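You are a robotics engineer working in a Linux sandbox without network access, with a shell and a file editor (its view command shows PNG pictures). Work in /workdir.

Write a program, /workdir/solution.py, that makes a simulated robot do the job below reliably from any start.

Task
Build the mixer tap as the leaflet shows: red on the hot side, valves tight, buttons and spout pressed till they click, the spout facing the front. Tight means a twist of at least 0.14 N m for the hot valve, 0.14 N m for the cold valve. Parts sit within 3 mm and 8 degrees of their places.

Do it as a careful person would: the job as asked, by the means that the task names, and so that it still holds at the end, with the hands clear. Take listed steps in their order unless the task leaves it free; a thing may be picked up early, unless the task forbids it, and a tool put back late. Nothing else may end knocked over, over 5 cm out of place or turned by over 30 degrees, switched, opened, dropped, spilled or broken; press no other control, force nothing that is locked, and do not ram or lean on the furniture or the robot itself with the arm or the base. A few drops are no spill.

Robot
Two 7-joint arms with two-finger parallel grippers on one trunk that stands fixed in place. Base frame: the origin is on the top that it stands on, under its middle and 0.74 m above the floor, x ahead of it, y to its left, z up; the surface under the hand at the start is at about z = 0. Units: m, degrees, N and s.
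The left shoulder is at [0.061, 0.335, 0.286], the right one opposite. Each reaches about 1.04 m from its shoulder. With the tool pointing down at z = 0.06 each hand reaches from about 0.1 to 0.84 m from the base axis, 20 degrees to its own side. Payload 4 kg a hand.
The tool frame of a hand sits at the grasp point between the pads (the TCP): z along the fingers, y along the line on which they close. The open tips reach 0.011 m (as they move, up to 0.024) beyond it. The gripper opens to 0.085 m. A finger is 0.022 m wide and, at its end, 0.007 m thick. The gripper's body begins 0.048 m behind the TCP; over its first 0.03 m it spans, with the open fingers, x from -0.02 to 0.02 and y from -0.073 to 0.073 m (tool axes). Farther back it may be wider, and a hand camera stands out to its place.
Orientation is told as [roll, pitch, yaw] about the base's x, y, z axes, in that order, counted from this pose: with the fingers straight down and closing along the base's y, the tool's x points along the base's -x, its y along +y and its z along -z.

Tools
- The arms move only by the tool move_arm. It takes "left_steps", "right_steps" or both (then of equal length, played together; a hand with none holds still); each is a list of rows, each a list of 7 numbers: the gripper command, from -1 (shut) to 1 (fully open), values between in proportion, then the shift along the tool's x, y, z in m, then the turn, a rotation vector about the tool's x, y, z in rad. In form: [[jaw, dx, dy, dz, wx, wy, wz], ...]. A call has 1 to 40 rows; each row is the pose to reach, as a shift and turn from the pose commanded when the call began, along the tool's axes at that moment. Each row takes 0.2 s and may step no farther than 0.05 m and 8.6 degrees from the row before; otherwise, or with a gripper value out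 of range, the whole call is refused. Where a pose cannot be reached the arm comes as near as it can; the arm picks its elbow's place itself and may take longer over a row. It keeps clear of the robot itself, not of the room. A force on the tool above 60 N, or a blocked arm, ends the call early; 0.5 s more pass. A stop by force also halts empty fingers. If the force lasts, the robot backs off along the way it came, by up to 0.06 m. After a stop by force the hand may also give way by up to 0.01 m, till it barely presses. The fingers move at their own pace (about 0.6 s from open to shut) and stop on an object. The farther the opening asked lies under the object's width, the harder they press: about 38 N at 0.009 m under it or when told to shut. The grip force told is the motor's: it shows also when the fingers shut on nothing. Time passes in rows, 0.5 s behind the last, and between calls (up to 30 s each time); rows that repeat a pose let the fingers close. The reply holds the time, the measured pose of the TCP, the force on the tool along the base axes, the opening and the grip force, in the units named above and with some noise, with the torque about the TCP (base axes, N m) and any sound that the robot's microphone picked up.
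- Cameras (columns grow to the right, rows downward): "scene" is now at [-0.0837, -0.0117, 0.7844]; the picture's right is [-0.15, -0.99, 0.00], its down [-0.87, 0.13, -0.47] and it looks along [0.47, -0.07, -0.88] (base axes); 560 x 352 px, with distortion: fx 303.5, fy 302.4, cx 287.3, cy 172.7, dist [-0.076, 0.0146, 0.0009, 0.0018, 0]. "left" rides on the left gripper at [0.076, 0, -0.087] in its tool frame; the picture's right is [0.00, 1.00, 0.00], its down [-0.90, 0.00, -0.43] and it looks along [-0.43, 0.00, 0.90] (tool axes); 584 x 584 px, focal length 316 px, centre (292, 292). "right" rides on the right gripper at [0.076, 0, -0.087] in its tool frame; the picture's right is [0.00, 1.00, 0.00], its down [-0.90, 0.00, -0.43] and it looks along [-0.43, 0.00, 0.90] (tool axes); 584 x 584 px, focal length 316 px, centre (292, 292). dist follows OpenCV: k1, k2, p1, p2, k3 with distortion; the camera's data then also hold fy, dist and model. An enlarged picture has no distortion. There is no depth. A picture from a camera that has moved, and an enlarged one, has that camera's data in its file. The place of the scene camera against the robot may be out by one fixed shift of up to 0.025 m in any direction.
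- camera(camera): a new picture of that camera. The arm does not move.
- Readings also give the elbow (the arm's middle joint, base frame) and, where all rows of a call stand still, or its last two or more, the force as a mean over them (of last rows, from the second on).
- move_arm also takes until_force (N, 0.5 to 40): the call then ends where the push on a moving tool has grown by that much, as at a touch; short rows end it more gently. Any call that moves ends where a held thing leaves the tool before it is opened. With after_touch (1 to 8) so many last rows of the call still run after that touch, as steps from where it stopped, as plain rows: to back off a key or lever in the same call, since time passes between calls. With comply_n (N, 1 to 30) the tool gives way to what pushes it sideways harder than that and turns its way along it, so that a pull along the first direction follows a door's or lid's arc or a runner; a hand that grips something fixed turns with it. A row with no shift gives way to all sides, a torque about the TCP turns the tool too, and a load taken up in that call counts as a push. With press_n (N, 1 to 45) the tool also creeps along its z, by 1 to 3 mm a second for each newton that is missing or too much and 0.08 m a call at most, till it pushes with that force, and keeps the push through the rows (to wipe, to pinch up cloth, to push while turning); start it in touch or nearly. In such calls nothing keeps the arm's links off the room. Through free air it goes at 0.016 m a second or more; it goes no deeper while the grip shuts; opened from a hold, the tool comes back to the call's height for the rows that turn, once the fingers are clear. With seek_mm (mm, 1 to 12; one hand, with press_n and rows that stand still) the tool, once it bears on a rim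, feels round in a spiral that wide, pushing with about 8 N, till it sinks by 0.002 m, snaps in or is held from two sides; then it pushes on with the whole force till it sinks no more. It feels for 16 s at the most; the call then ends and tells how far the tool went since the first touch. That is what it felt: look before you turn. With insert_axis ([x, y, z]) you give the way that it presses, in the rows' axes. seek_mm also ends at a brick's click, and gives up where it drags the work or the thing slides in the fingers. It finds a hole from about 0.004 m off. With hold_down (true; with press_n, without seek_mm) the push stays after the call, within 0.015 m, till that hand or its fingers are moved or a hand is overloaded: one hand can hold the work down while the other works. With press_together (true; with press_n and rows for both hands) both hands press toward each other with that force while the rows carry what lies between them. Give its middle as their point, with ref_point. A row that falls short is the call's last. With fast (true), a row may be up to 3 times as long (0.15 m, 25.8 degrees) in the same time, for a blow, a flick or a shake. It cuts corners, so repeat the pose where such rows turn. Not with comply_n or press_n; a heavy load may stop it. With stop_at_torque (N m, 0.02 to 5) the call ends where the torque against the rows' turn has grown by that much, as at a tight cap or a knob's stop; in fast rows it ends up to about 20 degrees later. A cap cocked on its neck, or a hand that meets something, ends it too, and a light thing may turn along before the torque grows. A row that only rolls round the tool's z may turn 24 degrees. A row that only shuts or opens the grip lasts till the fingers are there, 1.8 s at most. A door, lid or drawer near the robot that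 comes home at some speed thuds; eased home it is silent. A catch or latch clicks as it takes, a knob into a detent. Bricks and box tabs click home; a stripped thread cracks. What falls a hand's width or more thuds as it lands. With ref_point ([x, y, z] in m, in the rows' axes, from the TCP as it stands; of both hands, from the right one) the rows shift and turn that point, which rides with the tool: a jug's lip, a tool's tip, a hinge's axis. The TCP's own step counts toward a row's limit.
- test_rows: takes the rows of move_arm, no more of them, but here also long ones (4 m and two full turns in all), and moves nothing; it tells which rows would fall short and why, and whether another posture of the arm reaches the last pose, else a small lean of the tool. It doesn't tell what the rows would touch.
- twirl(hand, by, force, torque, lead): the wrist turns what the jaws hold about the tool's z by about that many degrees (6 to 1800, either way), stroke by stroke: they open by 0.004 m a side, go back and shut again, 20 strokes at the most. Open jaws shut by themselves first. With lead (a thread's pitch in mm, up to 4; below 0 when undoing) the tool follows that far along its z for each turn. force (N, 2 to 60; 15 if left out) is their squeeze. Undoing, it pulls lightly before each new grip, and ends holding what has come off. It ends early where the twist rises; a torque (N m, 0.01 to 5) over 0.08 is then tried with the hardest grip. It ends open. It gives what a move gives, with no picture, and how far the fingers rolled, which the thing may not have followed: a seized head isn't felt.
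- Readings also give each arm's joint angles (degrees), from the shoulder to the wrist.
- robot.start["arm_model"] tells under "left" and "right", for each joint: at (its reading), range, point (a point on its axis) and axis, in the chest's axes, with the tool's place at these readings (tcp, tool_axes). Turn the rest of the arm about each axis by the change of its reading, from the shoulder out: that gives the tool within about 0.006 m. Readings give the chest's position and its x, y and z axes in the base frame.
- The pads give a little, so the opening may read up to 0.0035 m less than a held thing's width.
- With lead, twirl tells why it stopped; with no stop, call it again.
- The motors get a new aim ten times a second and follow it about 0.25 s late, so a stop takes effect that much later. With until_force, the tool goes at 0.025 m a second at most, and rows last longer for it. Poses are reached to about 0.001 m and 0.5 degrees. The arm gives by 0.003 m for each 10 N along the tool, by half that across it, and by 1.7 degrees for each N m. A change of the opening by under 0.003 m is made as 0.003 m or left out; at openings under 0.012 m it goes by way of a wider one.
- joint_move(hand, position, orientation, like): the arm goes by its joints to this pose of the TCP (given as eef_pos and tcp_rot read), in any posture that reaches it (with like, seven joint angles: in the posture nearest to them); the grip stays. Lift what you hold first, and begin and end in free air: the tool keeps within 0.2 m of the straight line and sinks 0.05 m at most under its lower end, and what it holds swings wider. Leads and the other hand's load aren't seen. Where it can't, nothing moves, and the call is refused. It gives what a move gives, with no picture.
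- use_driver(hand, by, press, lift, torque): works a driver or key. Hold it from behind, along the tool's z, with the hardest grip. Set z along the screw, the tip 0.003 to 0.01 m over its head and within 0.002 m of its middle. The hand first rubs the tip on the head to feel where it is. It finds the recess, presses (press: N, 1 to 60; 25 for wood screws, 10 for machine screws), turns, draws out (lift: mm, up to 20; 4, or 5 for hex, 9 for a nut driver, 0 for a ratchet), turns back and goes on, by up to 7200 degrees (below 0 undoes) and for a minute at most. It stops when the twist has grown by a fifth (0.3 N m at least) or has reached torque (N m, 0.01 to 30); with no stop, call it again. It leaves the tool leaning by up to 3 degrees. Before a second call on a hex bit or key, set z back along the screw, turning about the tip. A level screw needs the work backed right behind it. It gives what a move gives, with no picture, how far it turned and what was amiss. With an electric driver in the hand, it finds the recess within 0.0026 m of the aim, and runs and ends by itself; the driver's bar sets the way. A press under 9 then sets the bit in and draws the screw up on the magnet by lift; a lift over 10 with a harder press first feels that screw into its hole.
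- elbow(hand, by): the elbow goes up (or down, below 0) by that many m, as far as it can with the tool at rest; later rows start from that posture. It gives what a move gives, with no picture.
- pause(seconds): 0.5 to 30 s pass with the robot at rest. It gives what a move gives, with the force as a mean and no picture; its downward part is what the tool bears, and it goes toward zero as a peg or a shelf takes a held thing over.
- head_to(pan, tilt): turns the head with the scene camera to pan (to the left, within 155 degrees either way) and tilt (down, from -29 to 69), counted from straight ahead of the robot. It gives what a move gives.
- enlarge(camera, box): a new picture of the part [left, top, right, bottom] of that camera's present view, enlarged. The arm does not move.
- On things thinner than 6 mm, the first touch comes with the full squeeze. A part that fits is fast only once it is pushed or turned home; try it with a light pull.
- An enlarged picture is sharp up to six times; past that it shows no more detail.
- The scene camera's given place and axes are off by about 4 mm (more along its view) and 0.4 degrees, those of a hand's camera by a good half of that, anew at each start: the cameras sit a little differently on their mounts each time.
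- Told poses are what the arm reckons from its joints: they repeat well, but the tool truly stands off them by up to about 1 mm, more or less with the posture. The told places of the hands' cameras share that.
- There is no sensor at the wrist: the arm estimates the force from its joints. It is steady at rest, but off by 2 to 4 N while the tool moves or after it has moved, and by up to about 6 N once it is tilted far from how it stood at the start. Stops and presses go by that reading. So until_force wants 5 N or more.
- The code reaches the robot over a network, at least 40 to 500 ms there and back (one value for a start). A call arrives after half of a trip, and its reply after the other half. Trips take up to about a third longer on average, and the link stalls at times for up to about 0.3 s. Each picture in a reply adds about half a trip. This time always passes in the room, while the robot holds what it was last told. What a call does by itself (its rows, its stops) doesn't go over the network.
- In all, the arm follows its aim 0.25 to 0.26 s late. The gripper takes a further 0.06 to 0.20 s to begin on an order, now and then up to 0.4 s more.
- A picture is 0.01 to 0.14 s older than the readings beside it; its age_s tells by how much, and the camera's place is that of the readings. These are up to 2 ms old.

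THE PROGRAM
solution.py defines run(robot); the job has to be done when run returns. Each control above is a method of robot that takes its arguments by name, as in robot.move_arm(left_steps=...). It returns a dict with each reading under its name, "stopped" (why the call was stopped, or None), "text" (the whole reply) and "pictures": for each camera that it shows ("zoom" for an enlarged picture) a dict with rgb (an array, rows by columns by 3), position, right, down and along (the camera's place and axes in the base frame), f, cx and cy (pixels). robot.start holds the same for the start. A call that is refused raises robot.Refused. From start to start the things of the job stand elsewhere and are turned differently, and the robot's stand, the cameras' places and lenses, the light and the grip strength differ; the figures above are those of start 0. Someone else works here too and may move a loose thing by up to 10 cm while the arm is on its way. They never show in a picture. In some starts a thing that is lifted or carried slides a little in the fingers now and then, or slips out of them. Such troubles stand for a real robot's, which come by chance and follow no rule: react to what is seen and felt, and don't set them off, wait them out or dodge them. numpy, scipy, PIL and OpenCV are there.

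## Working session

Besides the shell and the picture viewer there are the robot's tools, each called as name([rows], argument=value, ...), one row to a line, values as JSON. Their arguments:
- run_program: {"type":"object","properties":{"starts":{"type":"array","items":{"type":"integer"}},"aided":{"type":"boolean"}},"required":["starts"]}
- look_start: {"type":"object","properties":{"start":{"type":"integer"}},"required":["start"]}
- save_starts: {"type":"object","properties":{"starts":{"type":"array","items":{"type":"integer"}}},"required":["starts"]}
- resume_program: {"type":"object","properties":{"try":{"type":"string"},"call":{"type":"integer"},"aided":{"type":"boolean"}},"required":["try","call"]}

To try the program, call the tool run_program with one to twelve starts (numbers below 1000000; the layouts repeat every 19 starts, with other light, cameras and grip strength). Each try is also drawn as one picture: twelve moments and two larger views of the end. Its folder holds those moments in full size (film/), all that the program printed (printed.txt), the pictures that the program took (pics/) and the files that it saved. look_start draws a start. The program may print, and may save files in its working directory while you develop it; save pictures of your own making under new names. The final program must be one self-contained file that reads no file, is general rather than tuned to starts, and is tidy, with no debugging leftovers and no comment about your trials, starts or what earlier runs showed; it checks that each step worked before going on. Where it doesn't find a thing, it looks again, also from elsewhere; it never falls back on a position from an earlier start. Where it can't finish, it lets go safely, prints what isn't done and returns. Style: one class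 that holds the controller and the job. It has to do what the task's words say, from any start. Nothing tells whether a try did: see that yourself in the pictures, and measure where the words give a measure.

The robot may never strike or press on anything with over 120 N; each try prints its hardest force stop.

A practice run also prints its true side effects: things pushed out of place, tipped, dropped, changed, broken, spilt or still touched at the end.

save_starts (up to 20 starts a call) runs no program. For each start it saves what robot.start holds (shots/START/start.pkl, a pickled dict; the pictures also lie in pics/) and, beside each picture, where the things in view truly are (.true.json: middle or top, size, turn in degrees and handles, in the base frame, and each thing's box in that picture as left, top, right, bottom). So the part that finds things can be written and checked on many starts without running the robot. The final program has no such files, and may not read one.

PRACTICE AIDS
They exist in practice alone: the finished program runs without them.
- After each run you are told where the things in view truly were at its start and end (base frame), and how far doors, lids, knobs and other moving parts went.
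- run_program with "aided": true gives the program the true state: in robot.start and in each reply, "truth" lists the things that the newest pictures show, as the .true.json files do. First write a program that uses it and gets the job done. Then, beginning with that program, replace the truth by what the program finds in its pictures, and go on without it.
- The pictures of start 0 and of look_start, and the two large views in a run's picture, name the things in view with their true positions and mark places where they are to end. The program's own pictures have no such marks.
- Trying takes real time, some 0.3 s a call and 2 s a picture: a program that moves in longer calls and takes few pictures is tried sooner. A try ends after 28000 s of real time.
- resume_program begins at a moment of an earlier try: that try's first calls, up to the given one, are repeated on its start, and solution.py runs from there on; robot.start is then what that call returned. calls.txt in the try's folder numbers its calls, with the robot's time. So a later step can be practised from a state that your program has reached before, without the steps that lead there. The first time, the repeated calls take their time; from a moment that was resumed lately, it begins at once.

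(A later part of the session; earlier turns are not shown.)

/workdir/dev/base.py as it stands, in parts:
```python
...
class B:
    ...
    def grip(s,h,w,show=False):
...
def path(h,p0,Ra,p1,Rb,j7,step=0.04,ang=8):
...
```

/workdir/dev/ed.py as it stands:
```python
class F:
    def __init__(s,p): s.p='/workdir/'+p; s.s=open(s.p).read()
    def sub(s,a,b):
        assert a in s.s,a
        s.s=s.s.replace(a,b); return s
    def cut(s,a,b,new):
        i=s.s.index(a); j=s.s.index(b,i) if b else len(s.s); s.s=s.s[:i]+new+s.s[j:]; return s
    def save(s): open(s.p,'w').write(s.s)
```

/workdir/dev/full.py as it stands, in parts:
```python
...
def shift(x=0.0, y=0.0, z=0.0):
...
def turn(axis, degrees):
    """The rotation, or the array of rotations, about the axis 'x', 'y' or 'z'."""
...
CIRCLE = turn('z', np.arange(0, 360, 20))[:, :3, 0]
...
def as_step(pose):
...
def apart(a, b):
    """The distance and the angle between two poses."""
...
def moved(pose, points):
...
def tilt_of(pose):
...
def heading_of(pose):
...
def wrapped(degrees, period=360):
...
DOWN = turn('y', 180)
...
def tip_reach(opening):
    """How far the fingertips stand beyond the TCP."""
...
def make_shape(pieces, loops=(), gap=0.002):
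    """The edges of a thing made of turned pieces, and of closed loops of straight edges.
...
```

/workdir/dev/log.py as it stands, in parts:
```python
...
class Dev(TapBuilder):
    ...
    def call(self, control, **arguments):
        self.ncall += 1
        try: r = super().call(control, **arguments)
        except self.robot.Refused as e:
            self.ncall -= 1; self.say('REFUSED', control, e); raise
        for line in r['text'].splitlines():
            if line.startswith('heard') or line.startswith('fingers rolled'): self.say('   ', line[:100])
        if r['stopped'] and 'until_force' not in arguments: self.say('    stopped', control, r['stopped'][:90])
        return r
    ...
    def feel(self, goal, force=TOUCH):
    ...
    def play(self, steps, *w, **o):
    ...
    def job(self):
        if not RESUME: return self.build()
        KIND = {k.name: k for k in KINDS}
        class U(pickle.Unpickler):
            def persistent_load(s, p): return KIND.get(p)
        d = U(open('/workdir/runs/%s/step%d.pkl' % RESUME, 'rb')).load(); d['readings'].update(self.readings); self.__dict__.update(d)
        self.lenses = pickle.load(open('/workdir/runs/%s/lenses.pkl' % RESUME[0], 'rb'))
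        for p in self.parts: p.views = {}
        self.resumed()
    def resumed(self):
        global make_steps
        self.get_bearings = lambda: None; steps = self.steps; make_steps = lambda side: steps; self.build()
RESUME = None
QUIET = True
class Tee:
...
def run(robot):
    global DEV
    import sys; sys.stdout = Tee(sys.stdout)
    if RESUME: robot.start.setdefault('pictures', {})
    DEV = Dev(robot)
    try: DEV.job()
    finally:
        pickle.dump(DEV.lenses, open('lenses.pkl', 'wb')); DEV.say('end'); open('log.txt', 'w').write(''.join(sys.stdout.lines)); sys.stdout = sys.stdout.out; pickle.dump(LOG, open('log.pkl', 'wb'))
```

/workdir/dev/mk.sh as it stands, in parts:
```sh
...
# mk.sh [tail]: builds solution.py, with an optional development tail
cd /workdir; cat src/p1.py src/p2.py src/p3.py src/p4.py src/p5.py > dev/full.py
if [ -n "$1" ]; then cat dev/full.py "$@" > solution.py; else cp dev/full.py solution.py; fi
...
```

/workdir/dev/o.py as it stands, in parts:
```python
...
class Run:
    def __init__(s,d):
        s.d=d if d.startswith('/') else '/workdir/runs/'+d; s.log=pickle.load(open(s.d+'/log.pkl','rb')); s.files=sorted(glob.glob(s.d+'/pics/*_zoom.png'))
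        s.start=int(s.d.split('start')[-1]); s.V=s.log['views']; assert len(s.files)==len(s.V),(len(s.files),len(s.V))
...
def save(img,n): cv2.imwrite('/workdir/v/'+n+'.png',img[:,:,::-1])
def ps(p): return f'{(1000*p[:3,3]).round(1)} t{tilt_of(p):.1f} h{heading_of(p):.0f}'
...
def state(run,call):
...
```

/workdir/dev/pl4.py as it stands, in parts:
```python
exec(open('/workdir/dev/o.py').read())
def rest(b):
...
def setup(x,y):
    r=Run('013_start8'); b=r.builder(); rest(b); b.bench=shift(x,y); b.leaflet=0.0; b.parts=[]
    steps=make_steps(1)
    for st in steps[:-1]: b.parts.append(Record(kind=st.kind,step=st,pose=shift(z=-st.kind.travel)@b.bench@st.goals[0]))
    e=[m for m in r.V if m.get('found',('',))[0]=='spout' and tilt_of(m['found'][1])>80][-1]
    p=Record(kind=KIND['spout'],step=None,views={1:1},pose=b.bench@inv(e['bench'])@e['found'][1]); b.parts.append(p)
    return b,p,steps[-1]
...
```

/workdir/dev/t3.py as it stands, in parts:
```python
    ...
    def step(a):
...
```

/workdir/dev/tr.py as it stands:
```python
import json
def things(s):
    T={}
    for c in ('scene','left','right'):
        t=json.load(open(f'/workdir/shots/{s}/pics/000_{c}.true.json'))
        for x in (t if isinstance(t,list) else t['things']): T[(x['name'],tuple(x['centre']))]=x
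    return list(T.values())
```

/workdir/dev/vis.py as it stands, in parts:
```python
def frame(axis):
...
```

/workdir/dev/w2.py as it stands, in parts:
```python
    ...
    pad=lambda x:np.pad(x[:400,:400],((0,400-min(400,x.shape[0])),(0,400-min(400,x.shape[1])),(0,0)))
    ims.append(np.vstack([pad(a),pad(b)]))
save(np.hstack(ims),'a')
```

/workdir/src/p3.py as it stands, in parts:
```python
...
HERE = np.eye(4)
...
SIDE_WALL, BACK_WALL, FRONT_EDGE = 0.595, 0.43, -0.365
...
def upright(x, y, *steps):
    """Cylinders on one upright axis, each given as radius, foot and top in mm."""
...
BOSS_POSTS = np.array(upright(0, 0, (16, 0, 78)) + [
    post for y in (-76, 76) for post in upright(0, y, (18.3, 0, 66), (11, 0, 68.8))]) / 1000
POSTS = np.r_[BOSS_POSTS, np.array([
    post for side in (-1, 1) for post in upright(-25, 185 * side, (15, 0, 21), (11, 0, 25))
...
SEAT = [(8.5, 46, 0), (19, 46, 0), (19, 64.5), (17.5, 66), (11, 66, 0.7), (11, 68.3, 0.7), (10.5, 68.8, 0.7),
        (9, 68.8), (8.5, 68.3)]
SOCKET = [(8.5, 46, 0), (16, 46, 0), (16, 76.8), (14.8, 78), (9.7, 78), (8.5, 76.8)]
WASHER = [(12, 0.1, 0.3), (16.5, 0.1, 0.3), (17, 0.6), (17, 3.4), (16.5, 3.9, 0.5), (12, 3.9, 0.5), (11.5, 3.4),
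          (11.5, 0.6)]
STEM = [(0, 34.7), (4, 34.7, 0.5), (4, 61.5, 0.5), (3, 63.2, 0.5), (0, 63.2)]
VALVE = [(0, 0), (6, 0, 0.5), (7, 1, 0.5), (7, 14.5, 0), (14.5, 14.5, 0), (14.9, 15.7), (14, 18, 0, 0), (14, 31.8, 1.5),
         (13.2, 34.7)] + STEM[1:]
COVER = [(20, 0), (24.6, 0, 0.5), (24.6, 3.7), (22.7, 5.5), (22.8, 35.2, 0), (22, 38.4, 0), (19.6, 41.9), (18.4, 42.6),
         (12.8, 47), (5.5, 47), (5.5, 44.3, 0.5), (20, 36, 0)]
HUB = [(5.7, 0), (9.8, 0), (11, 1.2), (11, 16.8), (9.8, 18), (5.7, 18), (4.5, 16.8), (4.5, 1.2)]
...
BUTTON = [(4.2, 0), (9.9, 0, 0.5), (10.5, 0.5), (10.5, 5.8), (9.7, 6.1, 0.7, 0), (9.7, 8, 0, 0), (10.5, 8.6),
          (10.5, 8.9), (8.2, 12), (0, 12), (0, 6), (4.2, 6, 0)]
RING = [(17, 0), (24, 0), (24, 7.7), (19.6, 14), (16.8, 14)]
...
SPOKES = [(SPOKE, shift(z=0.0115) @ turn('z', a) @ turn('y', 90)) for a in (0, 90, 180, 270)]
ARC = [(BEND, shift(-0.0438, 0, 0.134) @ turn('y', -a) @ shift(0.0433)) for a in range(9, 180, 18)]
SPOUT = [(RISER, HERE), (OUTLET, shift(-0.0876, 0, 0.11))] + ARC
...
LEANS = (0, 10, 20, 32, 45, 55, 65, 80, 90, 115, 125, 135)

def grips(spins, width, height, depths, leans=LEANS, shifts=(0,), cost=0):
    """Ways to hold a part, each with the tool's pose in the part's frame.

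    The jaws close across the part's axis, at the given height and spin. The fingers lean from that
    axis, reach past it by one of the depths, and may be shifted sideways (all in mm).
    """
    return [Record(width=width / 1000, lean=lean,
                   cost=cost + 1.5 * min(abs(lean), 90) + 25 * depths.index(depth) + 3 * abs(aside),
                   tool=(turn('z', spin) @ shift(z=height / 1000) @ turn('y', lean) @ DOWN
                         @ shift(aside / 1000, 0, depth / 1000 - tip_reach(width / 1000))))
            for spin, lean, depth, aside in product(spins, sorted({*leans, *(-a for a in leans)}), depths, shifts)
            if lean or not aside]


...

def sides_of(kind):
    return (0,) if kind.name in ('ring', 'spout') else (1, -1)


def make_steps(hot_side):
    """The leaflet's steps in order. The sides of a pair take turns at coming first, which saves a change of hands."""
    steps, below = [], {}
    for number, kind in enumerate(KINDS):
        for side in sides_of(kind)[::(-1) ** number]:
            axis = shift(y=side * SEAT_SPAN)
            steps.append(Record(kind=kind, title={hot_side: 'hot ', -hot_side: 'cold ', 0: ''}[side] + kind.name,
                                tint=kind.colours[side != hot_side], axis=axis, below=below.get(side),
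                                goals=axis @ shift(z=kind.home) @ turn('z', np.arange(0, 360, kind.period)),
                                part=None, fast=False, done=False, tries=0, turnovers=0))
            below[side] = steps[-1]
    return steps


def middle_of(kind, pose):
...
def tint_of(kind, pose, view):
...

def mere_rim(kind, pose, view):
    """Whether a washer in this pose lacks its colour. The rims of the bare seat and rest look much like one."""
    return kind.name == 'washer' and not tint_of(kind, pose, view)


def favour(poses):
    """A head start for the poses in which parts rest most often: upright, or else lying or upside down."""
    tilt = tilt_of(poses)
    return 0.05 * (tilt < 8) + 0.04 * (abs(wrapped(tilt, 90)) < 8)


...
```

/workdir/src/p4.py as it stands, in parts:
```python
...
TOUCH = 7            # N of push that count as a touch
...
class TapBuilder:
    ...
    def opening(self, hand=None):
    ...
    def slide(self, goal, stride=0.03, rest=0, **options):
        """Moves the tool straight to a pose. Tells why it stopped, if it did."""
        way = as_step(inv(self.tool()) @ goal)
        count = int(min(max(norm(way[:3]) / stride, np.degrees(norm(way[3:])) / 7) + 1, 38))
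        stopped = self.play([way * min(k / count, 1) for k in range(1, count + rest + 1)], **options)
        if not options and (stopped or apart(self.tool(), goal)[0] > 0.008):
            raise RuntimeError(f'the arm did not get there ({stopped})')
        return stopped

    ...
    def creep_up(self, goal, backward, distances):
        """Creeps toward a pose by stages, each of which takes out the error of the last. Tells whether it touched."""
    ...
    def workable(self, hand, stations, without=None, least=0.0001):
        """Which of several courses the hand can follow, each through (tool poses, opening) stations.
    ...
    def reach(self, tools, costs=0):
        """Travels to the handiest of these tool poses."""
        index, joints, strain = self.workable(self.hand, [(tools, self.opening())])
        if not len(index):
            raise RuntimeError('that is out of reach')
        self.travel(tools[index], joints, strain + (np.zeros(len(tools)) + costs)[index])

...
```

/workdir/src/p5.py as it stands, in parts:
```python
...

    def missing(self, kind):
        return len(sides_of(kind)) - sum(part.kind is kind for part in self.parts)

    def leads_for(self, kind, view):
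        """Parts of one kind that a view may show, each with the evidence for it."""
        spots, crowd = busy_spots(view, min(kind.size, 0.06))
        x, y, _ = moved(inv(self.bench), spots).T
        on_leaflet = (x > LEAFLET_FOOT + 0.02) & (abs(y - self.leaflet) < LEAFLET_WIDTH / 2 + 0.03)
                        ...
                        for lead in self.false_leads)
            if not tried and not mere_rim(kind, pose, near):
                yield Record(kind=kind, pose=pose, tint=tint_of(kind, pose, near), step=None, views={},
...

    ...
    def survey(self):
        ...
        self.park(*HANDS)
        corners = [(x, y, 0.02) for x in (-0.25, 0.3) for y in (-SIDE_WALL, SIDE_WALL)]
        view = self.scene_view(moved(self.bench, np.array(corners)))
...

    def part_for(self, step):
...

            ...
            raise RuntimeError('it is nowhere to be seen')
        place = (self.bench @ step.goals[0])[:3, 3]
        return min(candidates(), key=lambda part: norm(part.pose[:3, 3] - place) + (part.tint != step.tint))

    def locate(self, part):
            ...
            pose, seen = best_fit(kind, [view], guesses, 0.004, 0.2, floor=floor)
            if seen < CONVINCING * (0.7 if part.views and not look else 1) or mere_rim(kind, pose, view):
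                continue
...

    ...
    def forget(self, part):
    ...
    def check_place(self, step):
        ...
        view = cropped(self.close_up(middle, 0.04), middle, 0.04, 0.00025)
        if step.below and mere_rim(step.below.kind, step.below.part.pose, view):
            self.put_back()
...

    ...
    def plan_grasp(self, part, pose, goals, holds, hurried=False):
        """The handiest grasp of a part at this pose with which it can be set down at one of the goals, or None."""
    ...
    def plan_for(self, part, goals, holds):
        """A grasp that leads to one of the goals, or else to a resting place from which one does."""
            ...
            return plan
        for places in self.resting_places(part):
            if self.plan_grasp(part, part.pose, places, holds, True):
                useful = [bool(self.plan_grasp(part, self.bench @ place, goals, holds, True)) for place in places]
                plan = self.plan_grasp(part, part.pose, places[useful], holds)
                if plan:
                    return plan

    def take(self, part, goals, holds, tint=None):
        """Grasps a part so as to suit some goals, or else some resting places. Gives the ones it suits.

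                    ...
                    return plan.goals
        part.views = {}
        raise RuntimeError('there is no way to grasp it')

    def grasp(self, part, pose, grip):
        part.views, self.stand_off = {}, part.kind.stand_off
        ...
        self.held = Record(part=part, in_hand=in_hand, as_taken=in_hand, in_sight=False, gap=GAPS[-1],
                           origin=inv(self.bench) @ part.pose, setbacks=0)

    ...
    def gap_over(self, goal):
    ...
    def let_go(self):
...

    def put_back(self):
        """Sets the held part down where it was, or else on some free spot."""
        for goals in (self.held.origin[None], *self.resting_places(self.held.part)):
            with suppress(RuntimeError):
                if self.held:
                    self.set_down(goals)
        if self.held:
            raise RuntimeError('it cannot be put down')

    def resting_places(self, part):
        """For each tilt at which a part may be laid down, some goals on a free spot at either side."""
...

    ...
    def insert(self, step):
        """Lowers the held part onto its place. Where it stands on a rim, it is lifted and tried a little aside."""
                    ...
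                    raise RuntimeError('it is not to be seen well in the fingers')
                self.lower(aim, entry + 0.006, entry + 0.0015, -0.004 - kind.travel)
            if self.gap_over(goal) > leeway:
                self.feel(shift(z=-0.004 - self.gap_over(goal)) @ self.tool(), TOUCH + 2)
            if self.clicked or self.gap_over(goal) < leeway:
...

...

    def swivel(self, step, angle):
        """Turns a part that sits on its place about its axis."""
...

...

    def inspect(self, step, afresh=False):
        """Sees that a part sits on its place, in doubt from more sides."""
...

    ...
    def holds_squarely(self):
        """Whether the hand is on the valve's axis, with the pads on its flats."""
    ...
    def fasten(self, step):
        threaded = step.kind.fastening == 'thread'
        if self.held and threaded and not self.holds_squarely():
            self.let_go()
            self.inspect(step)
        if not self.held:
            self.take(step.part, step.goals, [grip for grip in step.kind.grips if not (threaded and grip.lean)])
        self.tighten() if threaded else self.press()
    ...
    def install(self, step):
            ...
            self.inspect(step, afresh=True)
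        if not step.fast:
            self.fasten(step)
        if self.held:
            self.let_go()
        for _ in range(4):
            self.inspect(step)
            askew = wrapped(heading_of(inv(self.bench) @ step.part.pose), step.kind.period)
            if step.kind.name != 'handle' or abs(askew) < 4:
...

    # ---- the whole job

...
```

```bash
cd /workdir; rm -rf src_bak18; cp -r src src_bak18; cat > /tmp/e1.py <<'E'
import sys; sys.path.insert(0,'/workdir/dev')
from ed import F
f=F('src/p3.py')
f.cut("def grips(","def sides_of",'''def grips(width, height, depths, leans=LEANS, spins=(0,), shifts=(0,), about=HERE, cost=0):
    """Ways to hold a part, each with the tool's pose in the part's frame.

    The jaws close across the part's axis (or that of the pose about), at the given height and spin. The
    fingers lean from that axis, reach past it by one of the depths, and may be shifted sideways (all in mm).
    """
    return [Record(width=width / 1000, lean=lean,
                   cost=cost + 1.5 * min(abs(lean), 90) + 25 * depths.index(depth) + 3 * abs(aside),
                   tool=(about @ turn('z', spin) @ shift(z=height / 1000) @ turn('y', lean) @ DOWN
                         @ shift(aside / 1000, 0, depth / 1000 - tip_reach(width / 1000))))
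            for spin, lean, depth, aside in product(spins, sorted({*leans, *(-a for a in leans)}), depths, shifts)
            if lean or not aside]


def make_kind(name, pieces, solids, holds, onto, home, entry, tilts, lays, spins=(0,), tint=None, **traits):
    """A kind of part.

    onto lists the profiles that show at its place, each with its height. home and entry are the
    heights of its foot when it is put there, and where it first meets the tap. It may be found resting
    at the tilts and spins given, and be laid down at the tilts in lays. tint lists radius and height of
    rings just over its red or blue.
    """
    shape = make_shape(pieces)
    size = norm(shape.hull - shape.middle, axis=1).max()
    cell = float(np.clip(size / 30, 0.0006, 0.002))
    rests = [turn('z', heading) @ turn('y', tilt) @ turn('z', spin) for tilt, spin in product(tilts, spins)
             for heading in np.linspace(0, 360, int(0.9 * np.sin(np.radians(tilt)) * size / cell + 1), False)]
    rings = tint and np.concatenate([radius * CIRCLE + [0, 0, z] for radius, z in tint]) / 1000
    traits = {'period': 15,           # a spin by this much makes no difference to it
              'aligned': False,       # whether it has to end square with the body
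              'headings': range(0, 360, traits.get('period', 15)),  # at which it may be put on
              'fastening': None,
              'travel': 0,            # how far its fastening draws it in
              'overshoot': 0.004,     # how far under its home the hand aims in putting it on
              'slack': 0.002,         # by how much its height on its place may seem to differ
              'play': 0.002,          # how far off the middle it still finds its way on
              'stand_off': 0.05,      # how far behind a grasp the open hand is clear of it
              'seated_grips': holds,  # for turning and fastening it on its place
              'rough_grips': [],      # good enough only for laying it down elsewhere
              'colours': ('red', 'blue') if tint else (None, None), **traits}
    return Record(name=name, shape=shape, size=size, cell=cell, solids=np.array(solids) / 1000, grips=holds,
                  place=make_shape([(profile, shift(z=z / 1000)) for profile, z in onto]), home=home / 1000,
                  entry=entry / 1000, rests=np.array(rests), lays=lays, spins=spins, tint=rings, **traits)


ASIDE = (0, -6, 6)
KINDS = [
    make_kind('washer', [(WASHER, HERE)], upright(0, 0, (17, 0, 4)),
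              grips(34, 2, (2.2, 1.5, 0.8), LEANS[:4], shifts=ASIDE), [(SEAT, 0)], 66, 68.8,
              (0, 20, 40, 60), (0, 45), tint=[(14.5, 4.7)], colours=('red', 'red'), slack=0.0015, play=0.001),
    make_kind('valve', [(VALVE, HERE)], upright(0, 0, (8, 0, 15), (15.5, 14.5, 35), (4, 35, 63)),
              grips(27.5, 26, (6, 3), LEANS[:9]), [(SEAT, 0), (WASHER, 66)], 61, 70,
              (0, 72, 90, 108), (90,), tint=[(7, 35.5), (11.5, 35.5), (14.3, 33.5)], period=60, fastening='thread',
              travel=0.0045, overshoot=0.0085, seated_grips=grips(27.5, 26, (6, 3), (0,))),
    make_kind('cover', [(COVER, HERE)], upright(0, 0, (23.5, 0, 41), (17, 41, 47)),
              grips(47, 28, (10, 5)), [(SEAT, 0), (VALVE, 56.5)], 48, 78,
              (0, 15, 30, 45, 90, 180), (0, 90)),
    make_kind('handle', [(HUB, HERE)] + SPOKES,
              upright(0, 0, (11, 0, 18)) + [(-28.5, 0, 11.5, 28.5, 0, 11.5, 5.5), (0, -28.5, 11.5, 0, 28.5, 11.5, 5.5)],
              grips(36, 11.5, (8.5, 5), (0, 10), [45]) + grips(38, 11.5, (8.5, 7), (20,), [45])
              + grips(41.5, 11.5, (9.5,), (32,), [45], cost=30) + grips(57, 11.5, (7, 4), shifts=ASIDE, cost=30),
              [(COVER, 48), (STEM, 56.5)], 95, 119.5,
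              (0, 15, 30, 45, 150, 180), (0, 35, 50, 65), range(0, 90, 15), period=90, aligned=True,
              rough_grips=[grip for roll in (0, -15, 15, -30, 30) for grip in grips(
                  11.6, 0, (5, 3), (0, 20), (0, 180), about=shift(0.027, 0, 0.0115) @ turn('x', roll), cost=abs(roll))]),
    make_kind('button', [(BUTTON, HERE)], upright(0, 0, (10.5, 0, 12)),
              grips(21, 6, (4.2, 2.5), shifts=ASIDE), [(HUB, 95), (STEM, 56.5)], 114, 119.5,
              (0, 25, 90, 180), (0, 35, 50, 90), tint=[(5, 12.7), (9.3, 11.6), (10.7, 9.7)], fastening='snap',
              slack=0.0025, play=0.0015),
    make_kind('ring', [(RING, HERE)], upright(0, 0, (24, 0, 14)),
              grips(48, 6, (4, 2.5), shifts=ASIDE), [(SOCKET, 0)], 48, 78,
              (0, 15, 30, 45, 160, 180), (0, 35, 50, 65), play=0.0015),
    make_kind('spout', SPOUT,
              upright(0, 0, (8, 0, 22), (13.5, 22, 30), (10, 30, 134)) + upright(-88, 0, (11.5, 110, 134))
              + [(*1000 * moved(pose, np.array([[0, 0, -0.008], [0, 0, 0.008]])).ravel(), 10) for _, pose in ARC],
              grips(19.5, 102, (13, 10, 7, 4), (40, 50, 65, 80, 90), (-90, 90)), [(SOCKET, 0), (RING, 48)], 58, 78,
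              (90,), (90,), (-90, 90), period=360, aligned=True, headings=range(-75, 76, 15), fastening='snap',
              travel=0.0015, overshoot=-0.001, slack=0.004, stand_off=0.08,
              seated_grips=grips(19.5, 140, (12,), (0,), (0, 180)))]


''')
f.sub("goals=axis @ shift(z=kind.home) @ turn('z', np.arange(0, 360, kind.period)),\n","place=axis @ shift(z=kind.home),\n                                goals=axis @ shift(z=kind.home) @ turn('z', kind.headings),\n")
f.sub("""POSTS = np.r_[BOSS_POSTS,""","""RESTS = np.array([(x, y, 0) for x in (-25, 50) for y in (-185, 185)]) / 1000
POSTS = np.r_[BOSS_POSTS,""")
f.save()

f=F('src/p4.py')
f.sub("apart(self.tool(), goal)[0] > 0.008","apart(self.tool(), goal)[0] > 0.012")
f.sub("self.workable(self.hand, [(tools, self.opening())])","self.workable(self.hand, [(tools, self.opening())], self.held and self.held.part)")
f.save()

f=F('src/p5.py')
f.s=f.s.replace('step.goals[0]','step.place')
f.sub('''    def missing(self, kind):''','''    def mere_fitting(self, kind, pose, view):
        """Whether a find is only an empty rest or seat. Their rims look much like parts, but lack their colour."""
        on_rest = norm((moved(self.bench, RESTS) - middle_of(kind, pose))[:, :2], axis=1).min() < 0.008
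        return (kind.name == 'washer' or on_rest and kind.name != 'valve') and not tint_of(kind, pose, view)

    def missing(self, kind):''')
f.sub("not mere_rim(kind, pose, near)","not self.mere_fitting(kind, pose, near)")
f.sub("or mere_rim(kind, pose, view):","or self.mere_fitting(kind, pose, view):")
f.sub("mere_rim(step.below.kind, step.below.part.pose, view)","self.mere_fitting(step.below.kind, step.below.part.pose, view)")
f.sub("for x in (-0.25, 0.3) for y","for x in (-0.3, BACK_WALL) for y")
f.sub("seated = self.bench @ part.step.place @ turn('z', np.arange(0, kind.period, 5))","seated = self.bench @ part.step.place @ turn('z', np.arange(0, kind.period, 5))")
f.sub('''        for places in self.resting_places(part):
            if self.plan_grasp(part, part.pose, places, holds, True):
                useful = [bool(self.plan_grasp(part, self.bench @ place, goals, holds, True)) for place in places]
                plan = self.plan_grasp(part, part.pose, places[useful], holds)
''','''        for places in self.resting_places(part):
            if self.plan_grasp(part, part.pose, places, holds + part.kind.rough_grips, True):
                useful = [bool(self.plan_grasp(part, self.bench @ place, goals, holds, True)) for place in places]
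                plan = self.plan_grasp(part, part.pose, places[useful], holds + part.kind.rough_grips)
''')
f.sub('''        part.views = {}
        raise RuntimeError('there is no way to grasp it')''','''        part.views = {}
        if not part.step:
            self.forget(part)
        raise RuntimeError('there is no way to grasp it')''')
f.sub("origin=inv(self.bench) @ part.pose, setbacks=0)","taken_at=self.tool(), setbacks=0)")
f.cut("    def put_back(self):","    def resting_places",'''    def put_back(self):
        """Lets the held part go where it was taken."""
        self.reach(shift(z=0.1) @ self.held.taken_at[None])
        self.creep_up(self.held.taken_at, (0, 0, 1), (0.015, 0.001))
        self.let_go()

''')
f.sub("entry + 0.0015, -0.004 - kind.travel)","entry + 0.0015, -kind.overshoot)")
f.sub("self.feel(shift(z=-0.004 - self.gap_over(goal)) @ self.tool(), TOUCH + 2)","self.feel(shift(z=-min(kind.overshoot, 0.004) - self.gap_over(goal)) @ self.tool(), TOUCH + 2)")
f.cut("    def swivel(self","    def inspect(",'''    def askew(self, step):
        """By what angle a step's part was last seen to be turned from square."""
        return wrapped(heading_of(inv(self.bench) @ step.part.pose), step.kind.period) * step.kind.aligned

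    def straighten(self, step):
        """Swivels a part on its place till it stands square with the body."""
        for _ in range(5):
            self.inspect(step)
            if abs(self.askew(step)) < 4:
                return
            self.take(step.part, step.goals, step.kind.seated_grips)
            axis, angle = inv(self.tool()) @ self.bench @ step.axis, -self.askew(step)
            angles = np.linspace(0, angle, int(abs(angle) / 5) + 2)[1:]
            self.play([as_step(axis @ turn('z', a) @ inv(axis)) for a in [*angles, angle]], stop_at_torque=1)
            self.let_go()
        raise RuntimeError('it does not stay turned the right way')

    def sits(self, step):
        """Whether a step's part was last seen on its place."""
        kind, offset = step.kind, inv(self.bench @ step.place) @ step.part.pose
        aside = norm(middle_of(kind, turn('z', -heading_of(offset)) @ offset)[:2] - kind.shape.middle[:2])
        leeway = 1 if step.fast else 1.5
        return (aside < leeway * max(0.0025, 0.05 * kind.size) and tilt_of(offset) < leeway * 4.5
                and -kind.slack < offset[2, 3] + kind.travel < kind.slack + kind.travel * (not step.fast)
                and step.part.tint in (step.tint, None))

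''')
f.sub("self.take(step.part, step.goals, [grip for grip in step.kind.grips if not (threaded and grip.lean)])","self.take(step.part, step.goals, step.kind.seated_grips)")
f.cut("        if not step.fast:\n            self.fasten(step)","    # ---- the whole job",'''        if not step.fast:
            self.fasten(step)
        if self.held:
            self.let_go()
        self.straighten(step)

''')
f.sub('''        if self.held and threaded and not self.holds_squarely():
            self.let_go()
            self.inspect(step)
''','''        if self.held and (step.kind.aligned or threaded and not self.holds_squarely()):
            self.let_go()
        if not self.held:
            self.straighten(step)
''')
f.sub('''            self.straighten(step)
        if not self.held:
            self.take(''','''            self.straighten(step)
            self.take(''')
f.save()
f=F('src/p3.py')
f.cut("def mere_rim","def favour","").save()
f=F('dev/log.py')
f.s=f.s.replace('step.goals[0]','step.place')
f.sub("        self.ncall += 1\n        try: r","        self.ncall += 1\n        if self.ncall > CAP: raise SystemError('call cap')\n        try: r")
f.sub("RESUME = None","RESUME = None\nCAP = 950")
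f.sub("        for p in self.parts: p.views = {}\n","""        for p in self.parts: p.views = {}
        for st, new in zip(self.steps, make_steps(self.hot_side)): st.place, st.goals = new.place, new.goals
""")
f.sub("    try: DEV.job()\n","    try: DEV.job()\n    except SystemError as e: print(e)\n")
f.save()
E
python3 /tmp/e1.py && sed -i 's/st.goals\[0\]/st.place/' dev/pl4.py dev/pl.py && cat > dev/t_res.py <<'E'
RESUME = ('018_start16', 367)
E
dev/mk.sh dev/log.py dev/t_res.py && sed -n '/def fasten/,/the whole job/p' src/p5.py; export OPENBLAS_NUM_THREADS=1; cat > /tmp/h.py <<'E'
exec(open('/workdir/dev/o.py').read())
for run,c in (('018_start10',271),('018_start2',213)):
    b=state(run,c)
    steps=make_steps(b.hot_side)
    st=[s for s in steps if s.kind.name=='handle'][0]
    for p in b.parts:
        if p.kind.name=='handle' and not p.step:
            p.views={1:1}; t=time.time(); pl=b.plan_for(p,st.goals,p.kind.grips)
            print(run,ps(p.pose),round(time.time()-t,1), pl and (pl.hand,pl.grip.width,pl.grip.lean,pl.grip.cost,pl.goals is st.goals,len(pl.goals),tilt_of(pl.goals[0])))
E
python3 /tmp/h.py
```

```text
    def fasten(self, step):
        threaded = step.kind.fastening == 'thread'
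        if self.held and (step.kind.aligned or threaded and not self.holds_squarely()):
            self.let_go()
        if not self.held:
            self.straighten(step)
            self.take(step.part, step.goals, step.kind.seated_grips)
        self.tighten() if threaded else self.press()
        step.fast = True

    def install(self, step):
        """Does what is left to do of one step."""
        if self.slipped:
            self.look_after_slip(step)
        if not step.part:
            self.fetch(step)
            self.insert(step)
        elif not self.held:
            self.inspect(step, afresh=True)
        if not step.fast:
            self.fasten(step)
        if self.held:
            self.let_go()
        self.straighten(step)

    # ---- the whole job
018_start10 [260.9 338.7   6.8] t35.6 h150 10.9 ('left', 0.0116, -20, 30.0, False, 16, np.float64(0.0))
018_start2 [436.7 438.3  12.4] t15.0 h-158 0.1 ('left', 0.036, 0, 0.0, True, 4, np.float64(0.0))
018_start2 [ 477.5 -259.1    6.7] t35.6 h-27 1.7 ('right', 0.0116, -20, 30.0, False, 32, np.float64(0.0))
```

```bash
cd /workdir; sed -n '1,2p;365,370p' runs/018_start16/calls.txt | cut -c1-160
```

```text
1 3.0 s joint_move
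2 6.3 s joint_move
365 798.0 s move_arm
366 799.6 s move_arm
367 799.8 s enlarge
368 801.4 s joint_move
369 804.9 s joint_move
370 807.4 s joint_move
```

resume_program(try="018_start16", call=367, aided=true)

```text
start 16: the program ran to its end; ended at 1347 s after 280 calls; force stops 0; side effects: none; picture: runs/019_start16/film.png
truly, at the start (base frame, m): fibre washer middle [0.24, 0.175, 0.023], turned -90.0 degrees; valve cover middle [0.512, 0.307, 0.023], turned -96.0 degrees; cross handle middle [0.312, 0.292, 0.021], turned -45.0 degrees; fibre washer middle [0.24, -0.195, 0.023], turned -90.0 degrees; valve cover middle [0.142, -0.298, 0.023], turned -83.0 degrees; cross handle middle [0.325, -0.285, 0.021], turned -70.0 degrees; spout ring middle [0.352, -0.133, 0.019], turned 180.0 degrees; hot valve middle [0.315, 0.175, 0.046], turned -90.0 degrees; hot button middle [0.405, 0.25, 0.018], turned -90.0 degrees; cold valve middle [0.315, -0.195, 0.046], turned -90.0 degrees; cold button middle [0.405, -0.27, 0.018], turned -90.0 degrees; spout middle [0.4, 0.037, 0.03], turned 20.0 degrees; tap body middle [0.265, -0.01, 0.045], turned -90.0 degrees; tap parts board middle [0.325, -0.01, 0.014], turned -90.0 degrees; tap leaflet middle [0.585, -0.058, 0.133], turned -93.0 degrees
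truly, at the end (base frame, m): fibre washer middle [0.265, 0.066, 0.068], turned -121.0 degrees; valve cover middle [0.265, 0.066, 0.072], turned 125.0 degrees; cross handle middle [0.264, 0.067, 0.104], turned -89.0 degrees; fibre washer middle [0.265, -0.086, 0.068], turned -75.0 degrees; valve cover middle [0.265, -0.085, 0.072], turned -64.0 degrees; cross handle middle [0.264, -0.085, 0.104], turned 0.0 degrees; spout ring middle [0.265, -0.01, 0.055], turned -151.0 degrees; hot valve middle [0.265, 0.066, 0.088], turned -150.0 degrees; hot button middle [0.265, 0.066, 0.12], turned -120.0 degrees; cold valve middle [0.265, -0.086, 0.088], turned -30.0 degrees; cold button middle [0.265, -0.086, 0.12], turned -75.0 degrees; spout middle [0.221, -0.011, 0.151], turned -89.0 degrees
hot handle: it does not sit on its place
hot handle: it does not come up freely
hot handle: it is not where it was expected
hot handle: there is no free way for the arm
hot handle: there is no free way for the arm
hot handle: there is no free way for the arm
hot handle: there is no free way for the arm
hot handle: there is no free way for the arm
hot handle: there is no free way for the arm
hot handle: there is no free way for the arm
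hot handle: there is no free way for the arm
hot handle: there is no free way for the arm
hot handle: there is no free way for the arm
Not done: hot handle.
[1346.7 c647 cpu139] end
```

```bash
cd /workdir; cut -c1-200 runs/019_start16/log.txt | head -110
```

```text
[ 799.9 c367 cpu2] == spout
      look#0x1 spout seen 0.63 [358.  132.3  29.7] t91.5 h-177 | err [ 1.   1.7 -0.2] true tilt 90 yaw 19.0
      look#1x1 spout seen 0.74 [357.6 131.9  27.9] t89.5 h-179 | err [ 0.9  1.5 -0.7] true tilt 90 yaw 19.0
      look#2x1 spout seen 0.70 [357.4 131.5  30.6] t90.3 h-179 | err [0.8 1.  0.4] true tilt 90 yaw 19.0
      look#2x2 spout seen 0.70 [357.5 131.7  29.3] t90.0 h-179 | err [ 0.8  1.3 -0.1] true tilt 90 yaw 19.0
        feel  [-0.2 -0.4 -0.6] 0.2
        feel  [ 0.1  0.6 -0.2] 0.2
        feel  [0.  0.5 0.8] 0.5
[ 832.9 c383 cpu6] grasped spout right lean -80 cost 120.0 opening 0.0191 tool [357.7  28.5  40.8] t10.2 h-89
        feel  [ 0.1 -0.5 -0.4] 0.2
      hold#5 moved 1.8 seen [[0.65, 0.3], [0.31, 0.32], [0.13, 0.26], [0.21, 0.24], [0.32, 0.31]] d [ 0.2  0.1 -0.2] tilt 0.6 spin -1.6 | err [-0.1  1.3  0.2] true tilt 90 yaw 46.0
      hold#8 moved 1.8 seen [[0.6, 0.46], [0.6, 0.46], [0.13, 0.45], [0.15, 0.4], [0.17, 0.28]] d [-0.4  0.2  0.5] tilt 0.6 spin 0.4 | err [ 0.3 -1.5 -1.7] true tilt 0 yaw -75.0
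      place#8 [] [0. 0.]
      gap 81.8 [-1.1  5.8] [-1.0, 1.9, -2.3]
        feel  [ 0.2  0.4 -0.2] 0.1
      hold#11 moved 0.8 seen [[0.59, 0.33], [0.12, 0.16], [0.08, 0.17], [0.11, 0.18], [0.1, 0.14]] d [ 0.2 -0.   0.7] tilt 0.2 spin -0.0 | err [-0.2 -0.  -2.2] true tilt 0 yaw -75.0
        feel  [-0.2 -0.2  0.1] 0.3
        feel  [-0.2 -0.3 -0.2] 0.5
        feel  [ 0.3  0.2 -0.2] 0.2
      gap 0.7 [ 0.2 -0. ] [-2.0, 1.9, -1.9]
      look#12x1 spout seen 0.31 [264.4  -6.3  57.5] t3.6 h4 | err [-1.7  9.9 -1.7] true tilt 3 yaw -74.0
      look#13x1 spout seen 0.43 [269.4 -10.6  61.1] t2.9 h16 | err [ 4.  -0.7  1.5] true tilt 3 yaw -74.0
      look#14x1 spout seen 0.25 [268.8 -11.8  56.2] t0.0 h119 | err [ 69.6 -25.4  -1.2] true tilt 3 yaw -74.0
      look#15x1 spout seen 0.21 [262.  -11.7  50.7] t0.0 h16 | err [ 0.8  0.3 -6.7] true tilt 3 yaw -74.0
      look#16x1 spout seen 0.52 [269.3 -12.2  60.6] t2.5 h15 | err [ 4.9 -2.1  1.5] true tilt 3 yaw -74.0
      look#16x2 spout seen 0.49 [268.5 -10.2  59.2] t3.4 h16 | err [ 2.2 -0.4 -0.8] true tilt 3 yaw -74.0
      look#17x1 spout seen 0.30 [269.1 -11.4  59. ] t0.0 h107 | err [ 61.9 -28.4   1.6] true tilt 3 yaw -74.0
      look#17x3 spout seen 0.26 [268.7 -10.2  59.2] t3.6 h16 | err [ 2.  -0.3 -1. ] true tilt 3 yaw -74.0
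        feel  [-0.2  0.3 -0.5] 0.5
        feel  [0.3 0.1 0.4] 0.2
        feel  [-0.6 -0.8 -0.6] 0.3
[ 897.9 c422 cpu13] grasped spout right lean 0 cost 0.0 opening 0.0195 tool [259.4 -14.  210.7] t3.9 h-164
[ 899.6 c423 cpu13]      {'stop_at_torque': 1} went [-0.9  1.7  0. ] 15.7 [-0.28, -0.17, -0.09]
      look#18x1 spout seen 0.22 [263.2 -10.5  54. ] t0.0 h-73 | err [32.4 41.5 -3.3] true tilt 3 yaw -89.0
      look#19x1 spout seen 0.49 [264.6 -11.   56.4] t2.2 h0 | err [ 0.1 -0.5 -2.7] true tilt 3 yaw -89.0
      look#20x1 spout seen 0.31 [266.9 -10.1  60.5] t4.7 h2 | err [-1.6 -0.8 -0.7] true tilt 3 yaw -89.0
      look#20x2 spout seen 0.28 [265.1 -10.   55.7] t2.5 h0 | err [ 0.2 -0.  -3.6] true tilt 3 yaw -89.0
        feel  [ 0.1  0.3 -0.2] 0.4
        feel  [-0.3 -0.2 -0.6] 0.3
        feel  [0.6 0.4 0.9] 0.5
[ 921.7 c436 cpu14] grasped spout right lean 0 cost 0.0 opening 0.0195 tool [259.2 -10.9 208.5] t2.8 h-179
[ 924.4 c437 cpu14]     heard: snap
[ 924.4 c437 cpu14]      {'press_n': 20} went [ 3.3  0.3 -6.1] 0.6 [-0.45, -0.19, 0.02]
      look#21x1 spout seen 0.34 [268.4 -10.3  49.9] t0.0 h-0 | err [ 3.4  0.9 -7.5] true tilt 0 yaw -89.0
      look#22x1 spout seen 0.45 [266.6  -8.2  47.8] t0.0 h1 | err [ 1.7  2.  -9.6] true tilt 0 yaw -89.0
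      look#23x1 spout seen 0.43 [268.   -9.5  49.1] t0.0 h3 | err [ 3.2 -1.1 -8.2] true tilt 0 yaw -89.0
      look#23x2 spout seen 0.48 [265.   -9.9  55.4] t0.0 h1 | err [ 0.   0.2 -2. ] true tilt 0 yaw -89.0
[ 936.7 c446 cpu16]    done spout [-0.3  0.4 -1.1] t0.0 h1
[ 936.7 c446 cpu16] == cold handle
      look#24x1 handle seen 0.43 [264.4 -85.8  95.8] t0.0 h90 | err [ 0.4 -0.8  0.8] true tilt 0 yaw 0.0
      look#25x1 handle seen 0.43 [264.5 -85.8  95.9] t0.0 h90 | err [ 0.5 -0.8  0.9] true tilt 0 yaw 0.0
      look#25x2 handle seen 0.43 [264.5 -85.8  95.9] t0.0 h90 | err [ 0.5 -0.8  0.9] true tilt 0 yaw 0.0
[ 940.7 c450 cpu17]    done cold handle [-0.9  0.5  0.9] t0.0 h90
[ 940.7 c450 cpu17] == hot handle
      look#26x1 handle seen 0.48 [265.6  66.5 118. ] t179.0 h40 | err [0.5 0.4 5. ] true tilt 0 yaw -90.0
      look#27x1 handle seen 0.36 [266.8  63.5 126.1] t176.3 h-5 | err [ 2.4 -2.5 13.1] true tilt 0 yaw -90.0
      look#27x2 handle seen 0.30 [265.5  66.4 119.2] t177.5 h56 | err [0.2 0.2 6.2] true tilt 0 yaw -90.0
      look#28x1 handle seen 0.40 [266.4  66.1 121.7] t176.5 h-49 | err [0.9 0.3 8.7] true tilt 0 yaw -90.0
      look#28x3 handle seen 0.40 [265.5  66.2 120.2] t176.8 h-15 | err [0.  0.2 7.2] true tilt 0 yaw -90.0
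hot handle: it does not sit on its place
[ 961.2 c460 cpu19] dump 4 inspect < install < install < attempt
[ 961.2 c460 cpu19] == hot handle
      look#29x1 handle seen 0.32 [263.7  65.7 117.4] t167.5 h8 | err [ 0.6 -0.3  4.6] true tilt 0 yaw -90.0
      look#29x3 handle seen 0.24 [264.6  66.3 118.2] t175.6 h-18 | err [0.3 0.2 5.3] true tilt 0 yaw -90.0
      look#30x1 handle seen 0.16 [281.5  66.7  97.3] t0.0 h83 | err [16.5  0.7  2.3] true tilt 0 yaw -90.0
      look#31x1 handle seen 0.44 [265.7  65.9  96.5] t0.0 h1 | err [ 0.7 -0.1  1.5] true tilt 0 yaw -90.0
      look#31x2 handle seen 0.43 [265.2  65.8  94.3] t0.0 h1 | err [ 0.2 -0.2 -0.7] true tilt 0 yaw -90.0
      look#32x1 handle seen 0.36 [265.3  65.9  95.1] t0.0 h0 | err [ 0.3 -0.1  0.1] true tilt 0 yaw -90.0
      look#32x3 handle seen 0.34 [265.2  66.   94.3] t0.0 h0 | err [ 0.2 -0.  -0.7] true tilt 0 yaw -90.0
        feel  [ 0.3 -0.   0.1] 0.3
        feel  [ 0.1 -0.   0.1] 0.5
        feel  [0.  0.1 0.3] 0.3
[1008.6 c477 cpu39] grasped handle left lean 0 cost 0.0 opening 0.036 tool [265.2  66.2 120.5] t0.3 h135
        feel TOUCH [  0.    0.2 -14.5] 0.0
hot handle: it does not come up freely
[1012.8 c480 cpu39] dump 5 lift < fetch < install < install < attempt
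[1012.8 c480 cpu39] == hot handle
[1017.6 c494 cpu50] search
      look#46x1 handle seen 0.13 [-43.4 -42.8  16.9] t27.9 h167 | err [-310.9   44.5  -79.2] true tilt 0 yaw 0.0
      look#47x1 handle seen 0.13 [-55.4 -57.3  10.3] t5.7 h69 | err [-320.3   27.7  -84.7] true tilt 0 yaw 0.0
      look#48x1 handle seen 0.16 [-42.6 -28.6  38.1] t146.9 h148 | err [-305.2   61.2  -73.4] true tilt 0 yaw 0.0
hot handle: it is not where it was expected
[1054.7 c505 cpu56] dump 7 locate < locate < take < fetch < install < install < attempt
[1054.7 c505 cpu56] == hot handle
[1063.3 c520 cpu69] search
      look#62x1 handle seen 0.13 [-17.   37.5  25.5] t145.2 h112 | err [-282.4  -24.6  -85.9] true tilt 0 yaw -89.0
hot handle: there is no free way for the arm
[1085.9 c524 cpu74] dump 10 travel < reach < aim_at < locate < locate < take < fetch < install < install < attempt
[1085.9 c524 cpu74] == hot handle
      look#63x1 handle seen 0.10 [ 4.1 31.5 26.8] t144.0 h23 | err [-254.8  -33.9  -84.5] true tilt 0 yaw -89.0
      look#64x1 handle seen 0.14 [-30.8   8.5  18.8] t50.8 h-7 | err [-288.2  -60.6  -79.5] true tilt 0 yaw -89.0
hot handle: there is no free way for the arm
[1107.0 c533 cpu82] dump 10 travel < reach < aim_at < locate < locate < take < fetch < install < install < attempt
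[1107.0 c533 cpu82] == hot handle
      look#65x1 handle seen 0.14 [-7.8 33.2 23.8] t146.0 h50 | err [-266.8  -34.4  -87.6] true tilt 0 yaw -89.0
      look#66x1 handle seen 0.14 [-35.3  10.8  12.2] t47.0 h-30 | err [-301.2  -62.6  -85.7] true tilt 0 yaw -89.0
hot handle: there is no free way for the arm
[1136.2 c547 cpu90] dump 10 travel < reach < aim_at < locate < locate < take < fetch < install < install < attempt
[1136.2 c547 cpu90] == hot handle
      look#67x1 handle seen 0.10 [-27.   55.6  27.9] t175.9 h105 | err [-290.6  -10.9  -85.1] true tilt 0 yaw -89.0
      look#68x1 handle seen 0.15 [-29.9   7.1  22.3] t52.3 h-7 | err [-287.2  -62.5  -76.2] true tilt 0 yaw -89.0
hot handle: there is no free way for the arm
[1165.1 c561 cpu96] dump 10 travel < reach < aim_at < locate < locate < take < fetch < install < install < attempt
[1165.1 c561 cpu96] == hot handle
      look#69x1 handle seen 0.13 [-15.9  35.   32.9] t143.7 h93 | err [-280.5  -26.7  -78.4] true tilt 0 yaw -89.0
      look#70x1 handle seen 0.14 [-32.6  11.2  11.8] t44.6 h-8 | err [-290.5  -57.5  -85.8] true tilt 0 yaw -89.0
hot handle: there is no free way for the arm
[1193.0 c575 cpu104] dump 10 travel < reach < aim_at < locate < locate < take < fetch < install < install < attempt
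[1193.0 c575 cpu104] == hot handle
      look#71x1 handle seen 0.14 [-14.2  36.4  30.3] t144.7 h110 | err [-279.5  -25.6  -81.1] true tilt 0 yaw -89.0
```

```bash
cd /workdir; export OPENBLAS_NUM_THREADS=1; ls runs/019_start16/pics | head -3; ls runs/019_start16/pics | grep -c zoom.png; python3 dev/w2.py 019_start16 12 13 14 16 19
```

```text
409_zoom.json
409_zoom.png
414_zoom.json
82Traceback (most recent call last):
  File "/workdir/dev/w2.py", line 2, in <module>
    r=Run(sys.argv[1]); ims=[]
  File "<string>", line 12, in __init__
AssertionError: (82, 81)
```

View /workdir/v/a.png

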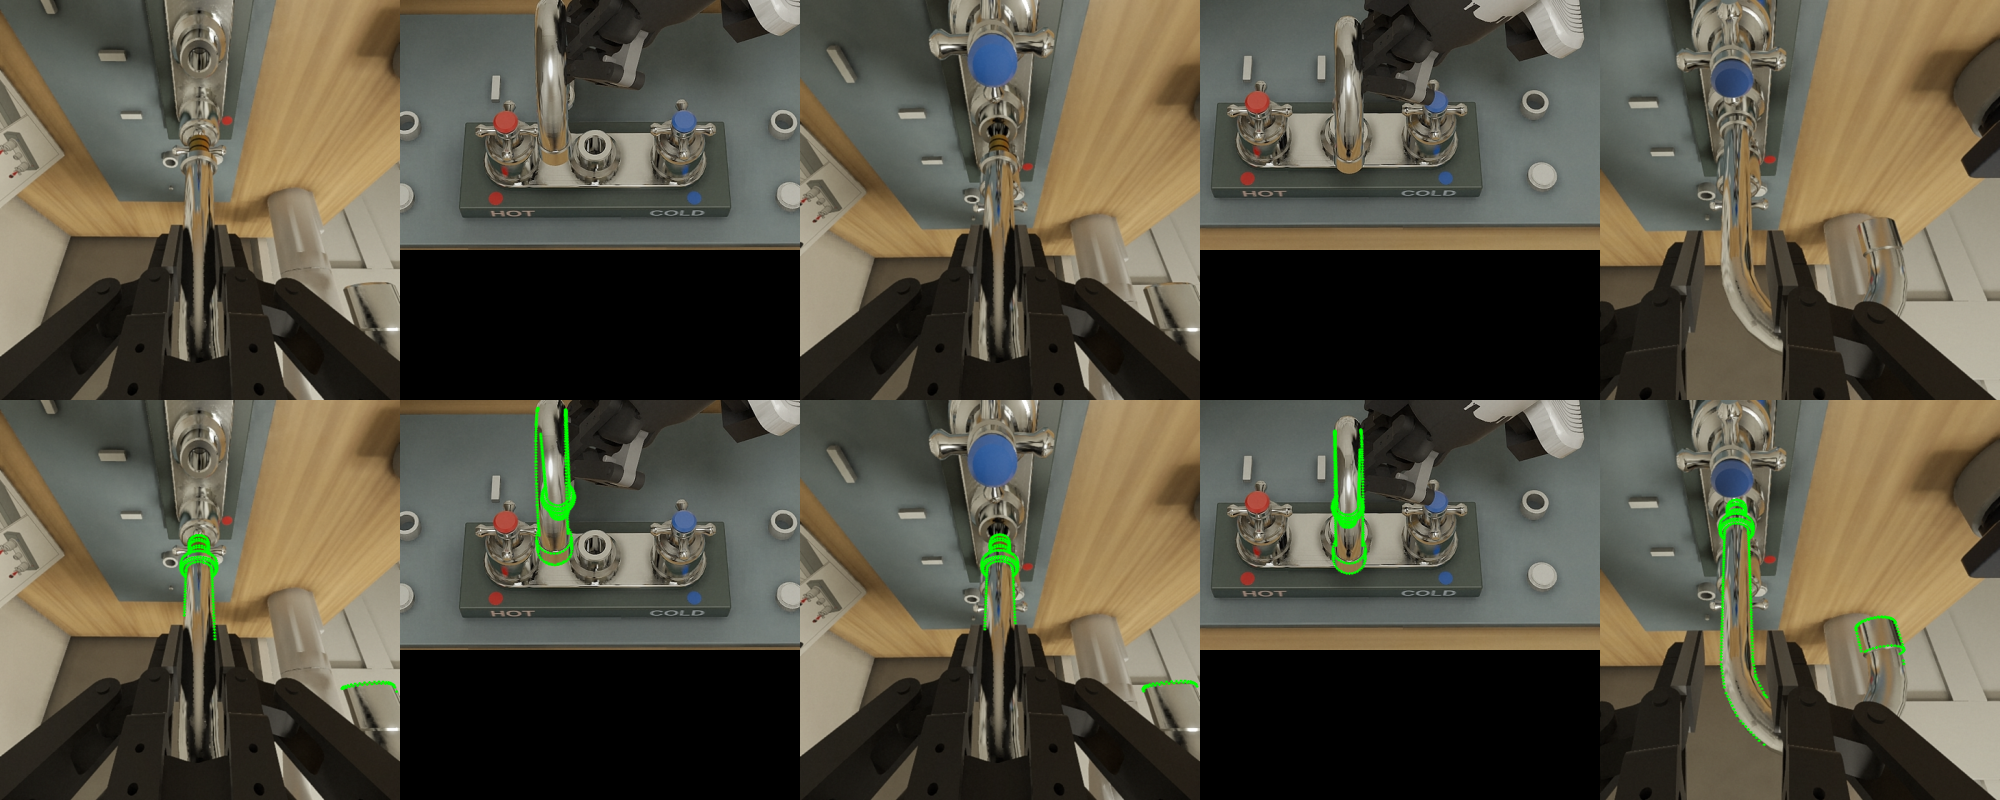

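```bash
cd /workdir; export OPENBLAS_NUM_THREADS=1; python3 - <<'E'
import sys; sys.path.insert(0,'dev')
from ed import F
F('dev/o.py').sub("s.files=sorted(glob.glob(s.d+'/pics/*_zoom.png'))","s.files=sorted(glob.glob(s.d+'/pics/*_zoom.png'),key=lambda n:int(n.split('/')[-1].split('_')[0]))[-len(s.log['views']):]").save()
F('dev/w2.py').s
f=F('dev/w2.py'); f.s=f.s.replace('400','300'); f.sub("ims.append(np.vstack([pad(a),pad(b)]))","ims.append(pad(b) if len(sys.argv)>8 else np.vstack([pad(a),pad(b)]))").sub("save(np.hstack(ims),'a')","ims+=[0*ims[0]]*(-len(ims)%5 if len(ims)>6 else 0); n=5 if len(ims)>6 else len(ims); save(np.vstack([np.hstack(ims[i:i+n]) for i in range(0,len(ims),n)]),'a')").save()
E
python3 dev/w2.py 019_start16 12 13 14 16 19 22
```

```text
12 locate 0.0284 405
13 locate 0.0284 408
14 locate 0.0284 410
16 locate 0.0284 416
19 locate 0.0231 429
22 locate 0.0241 443
```

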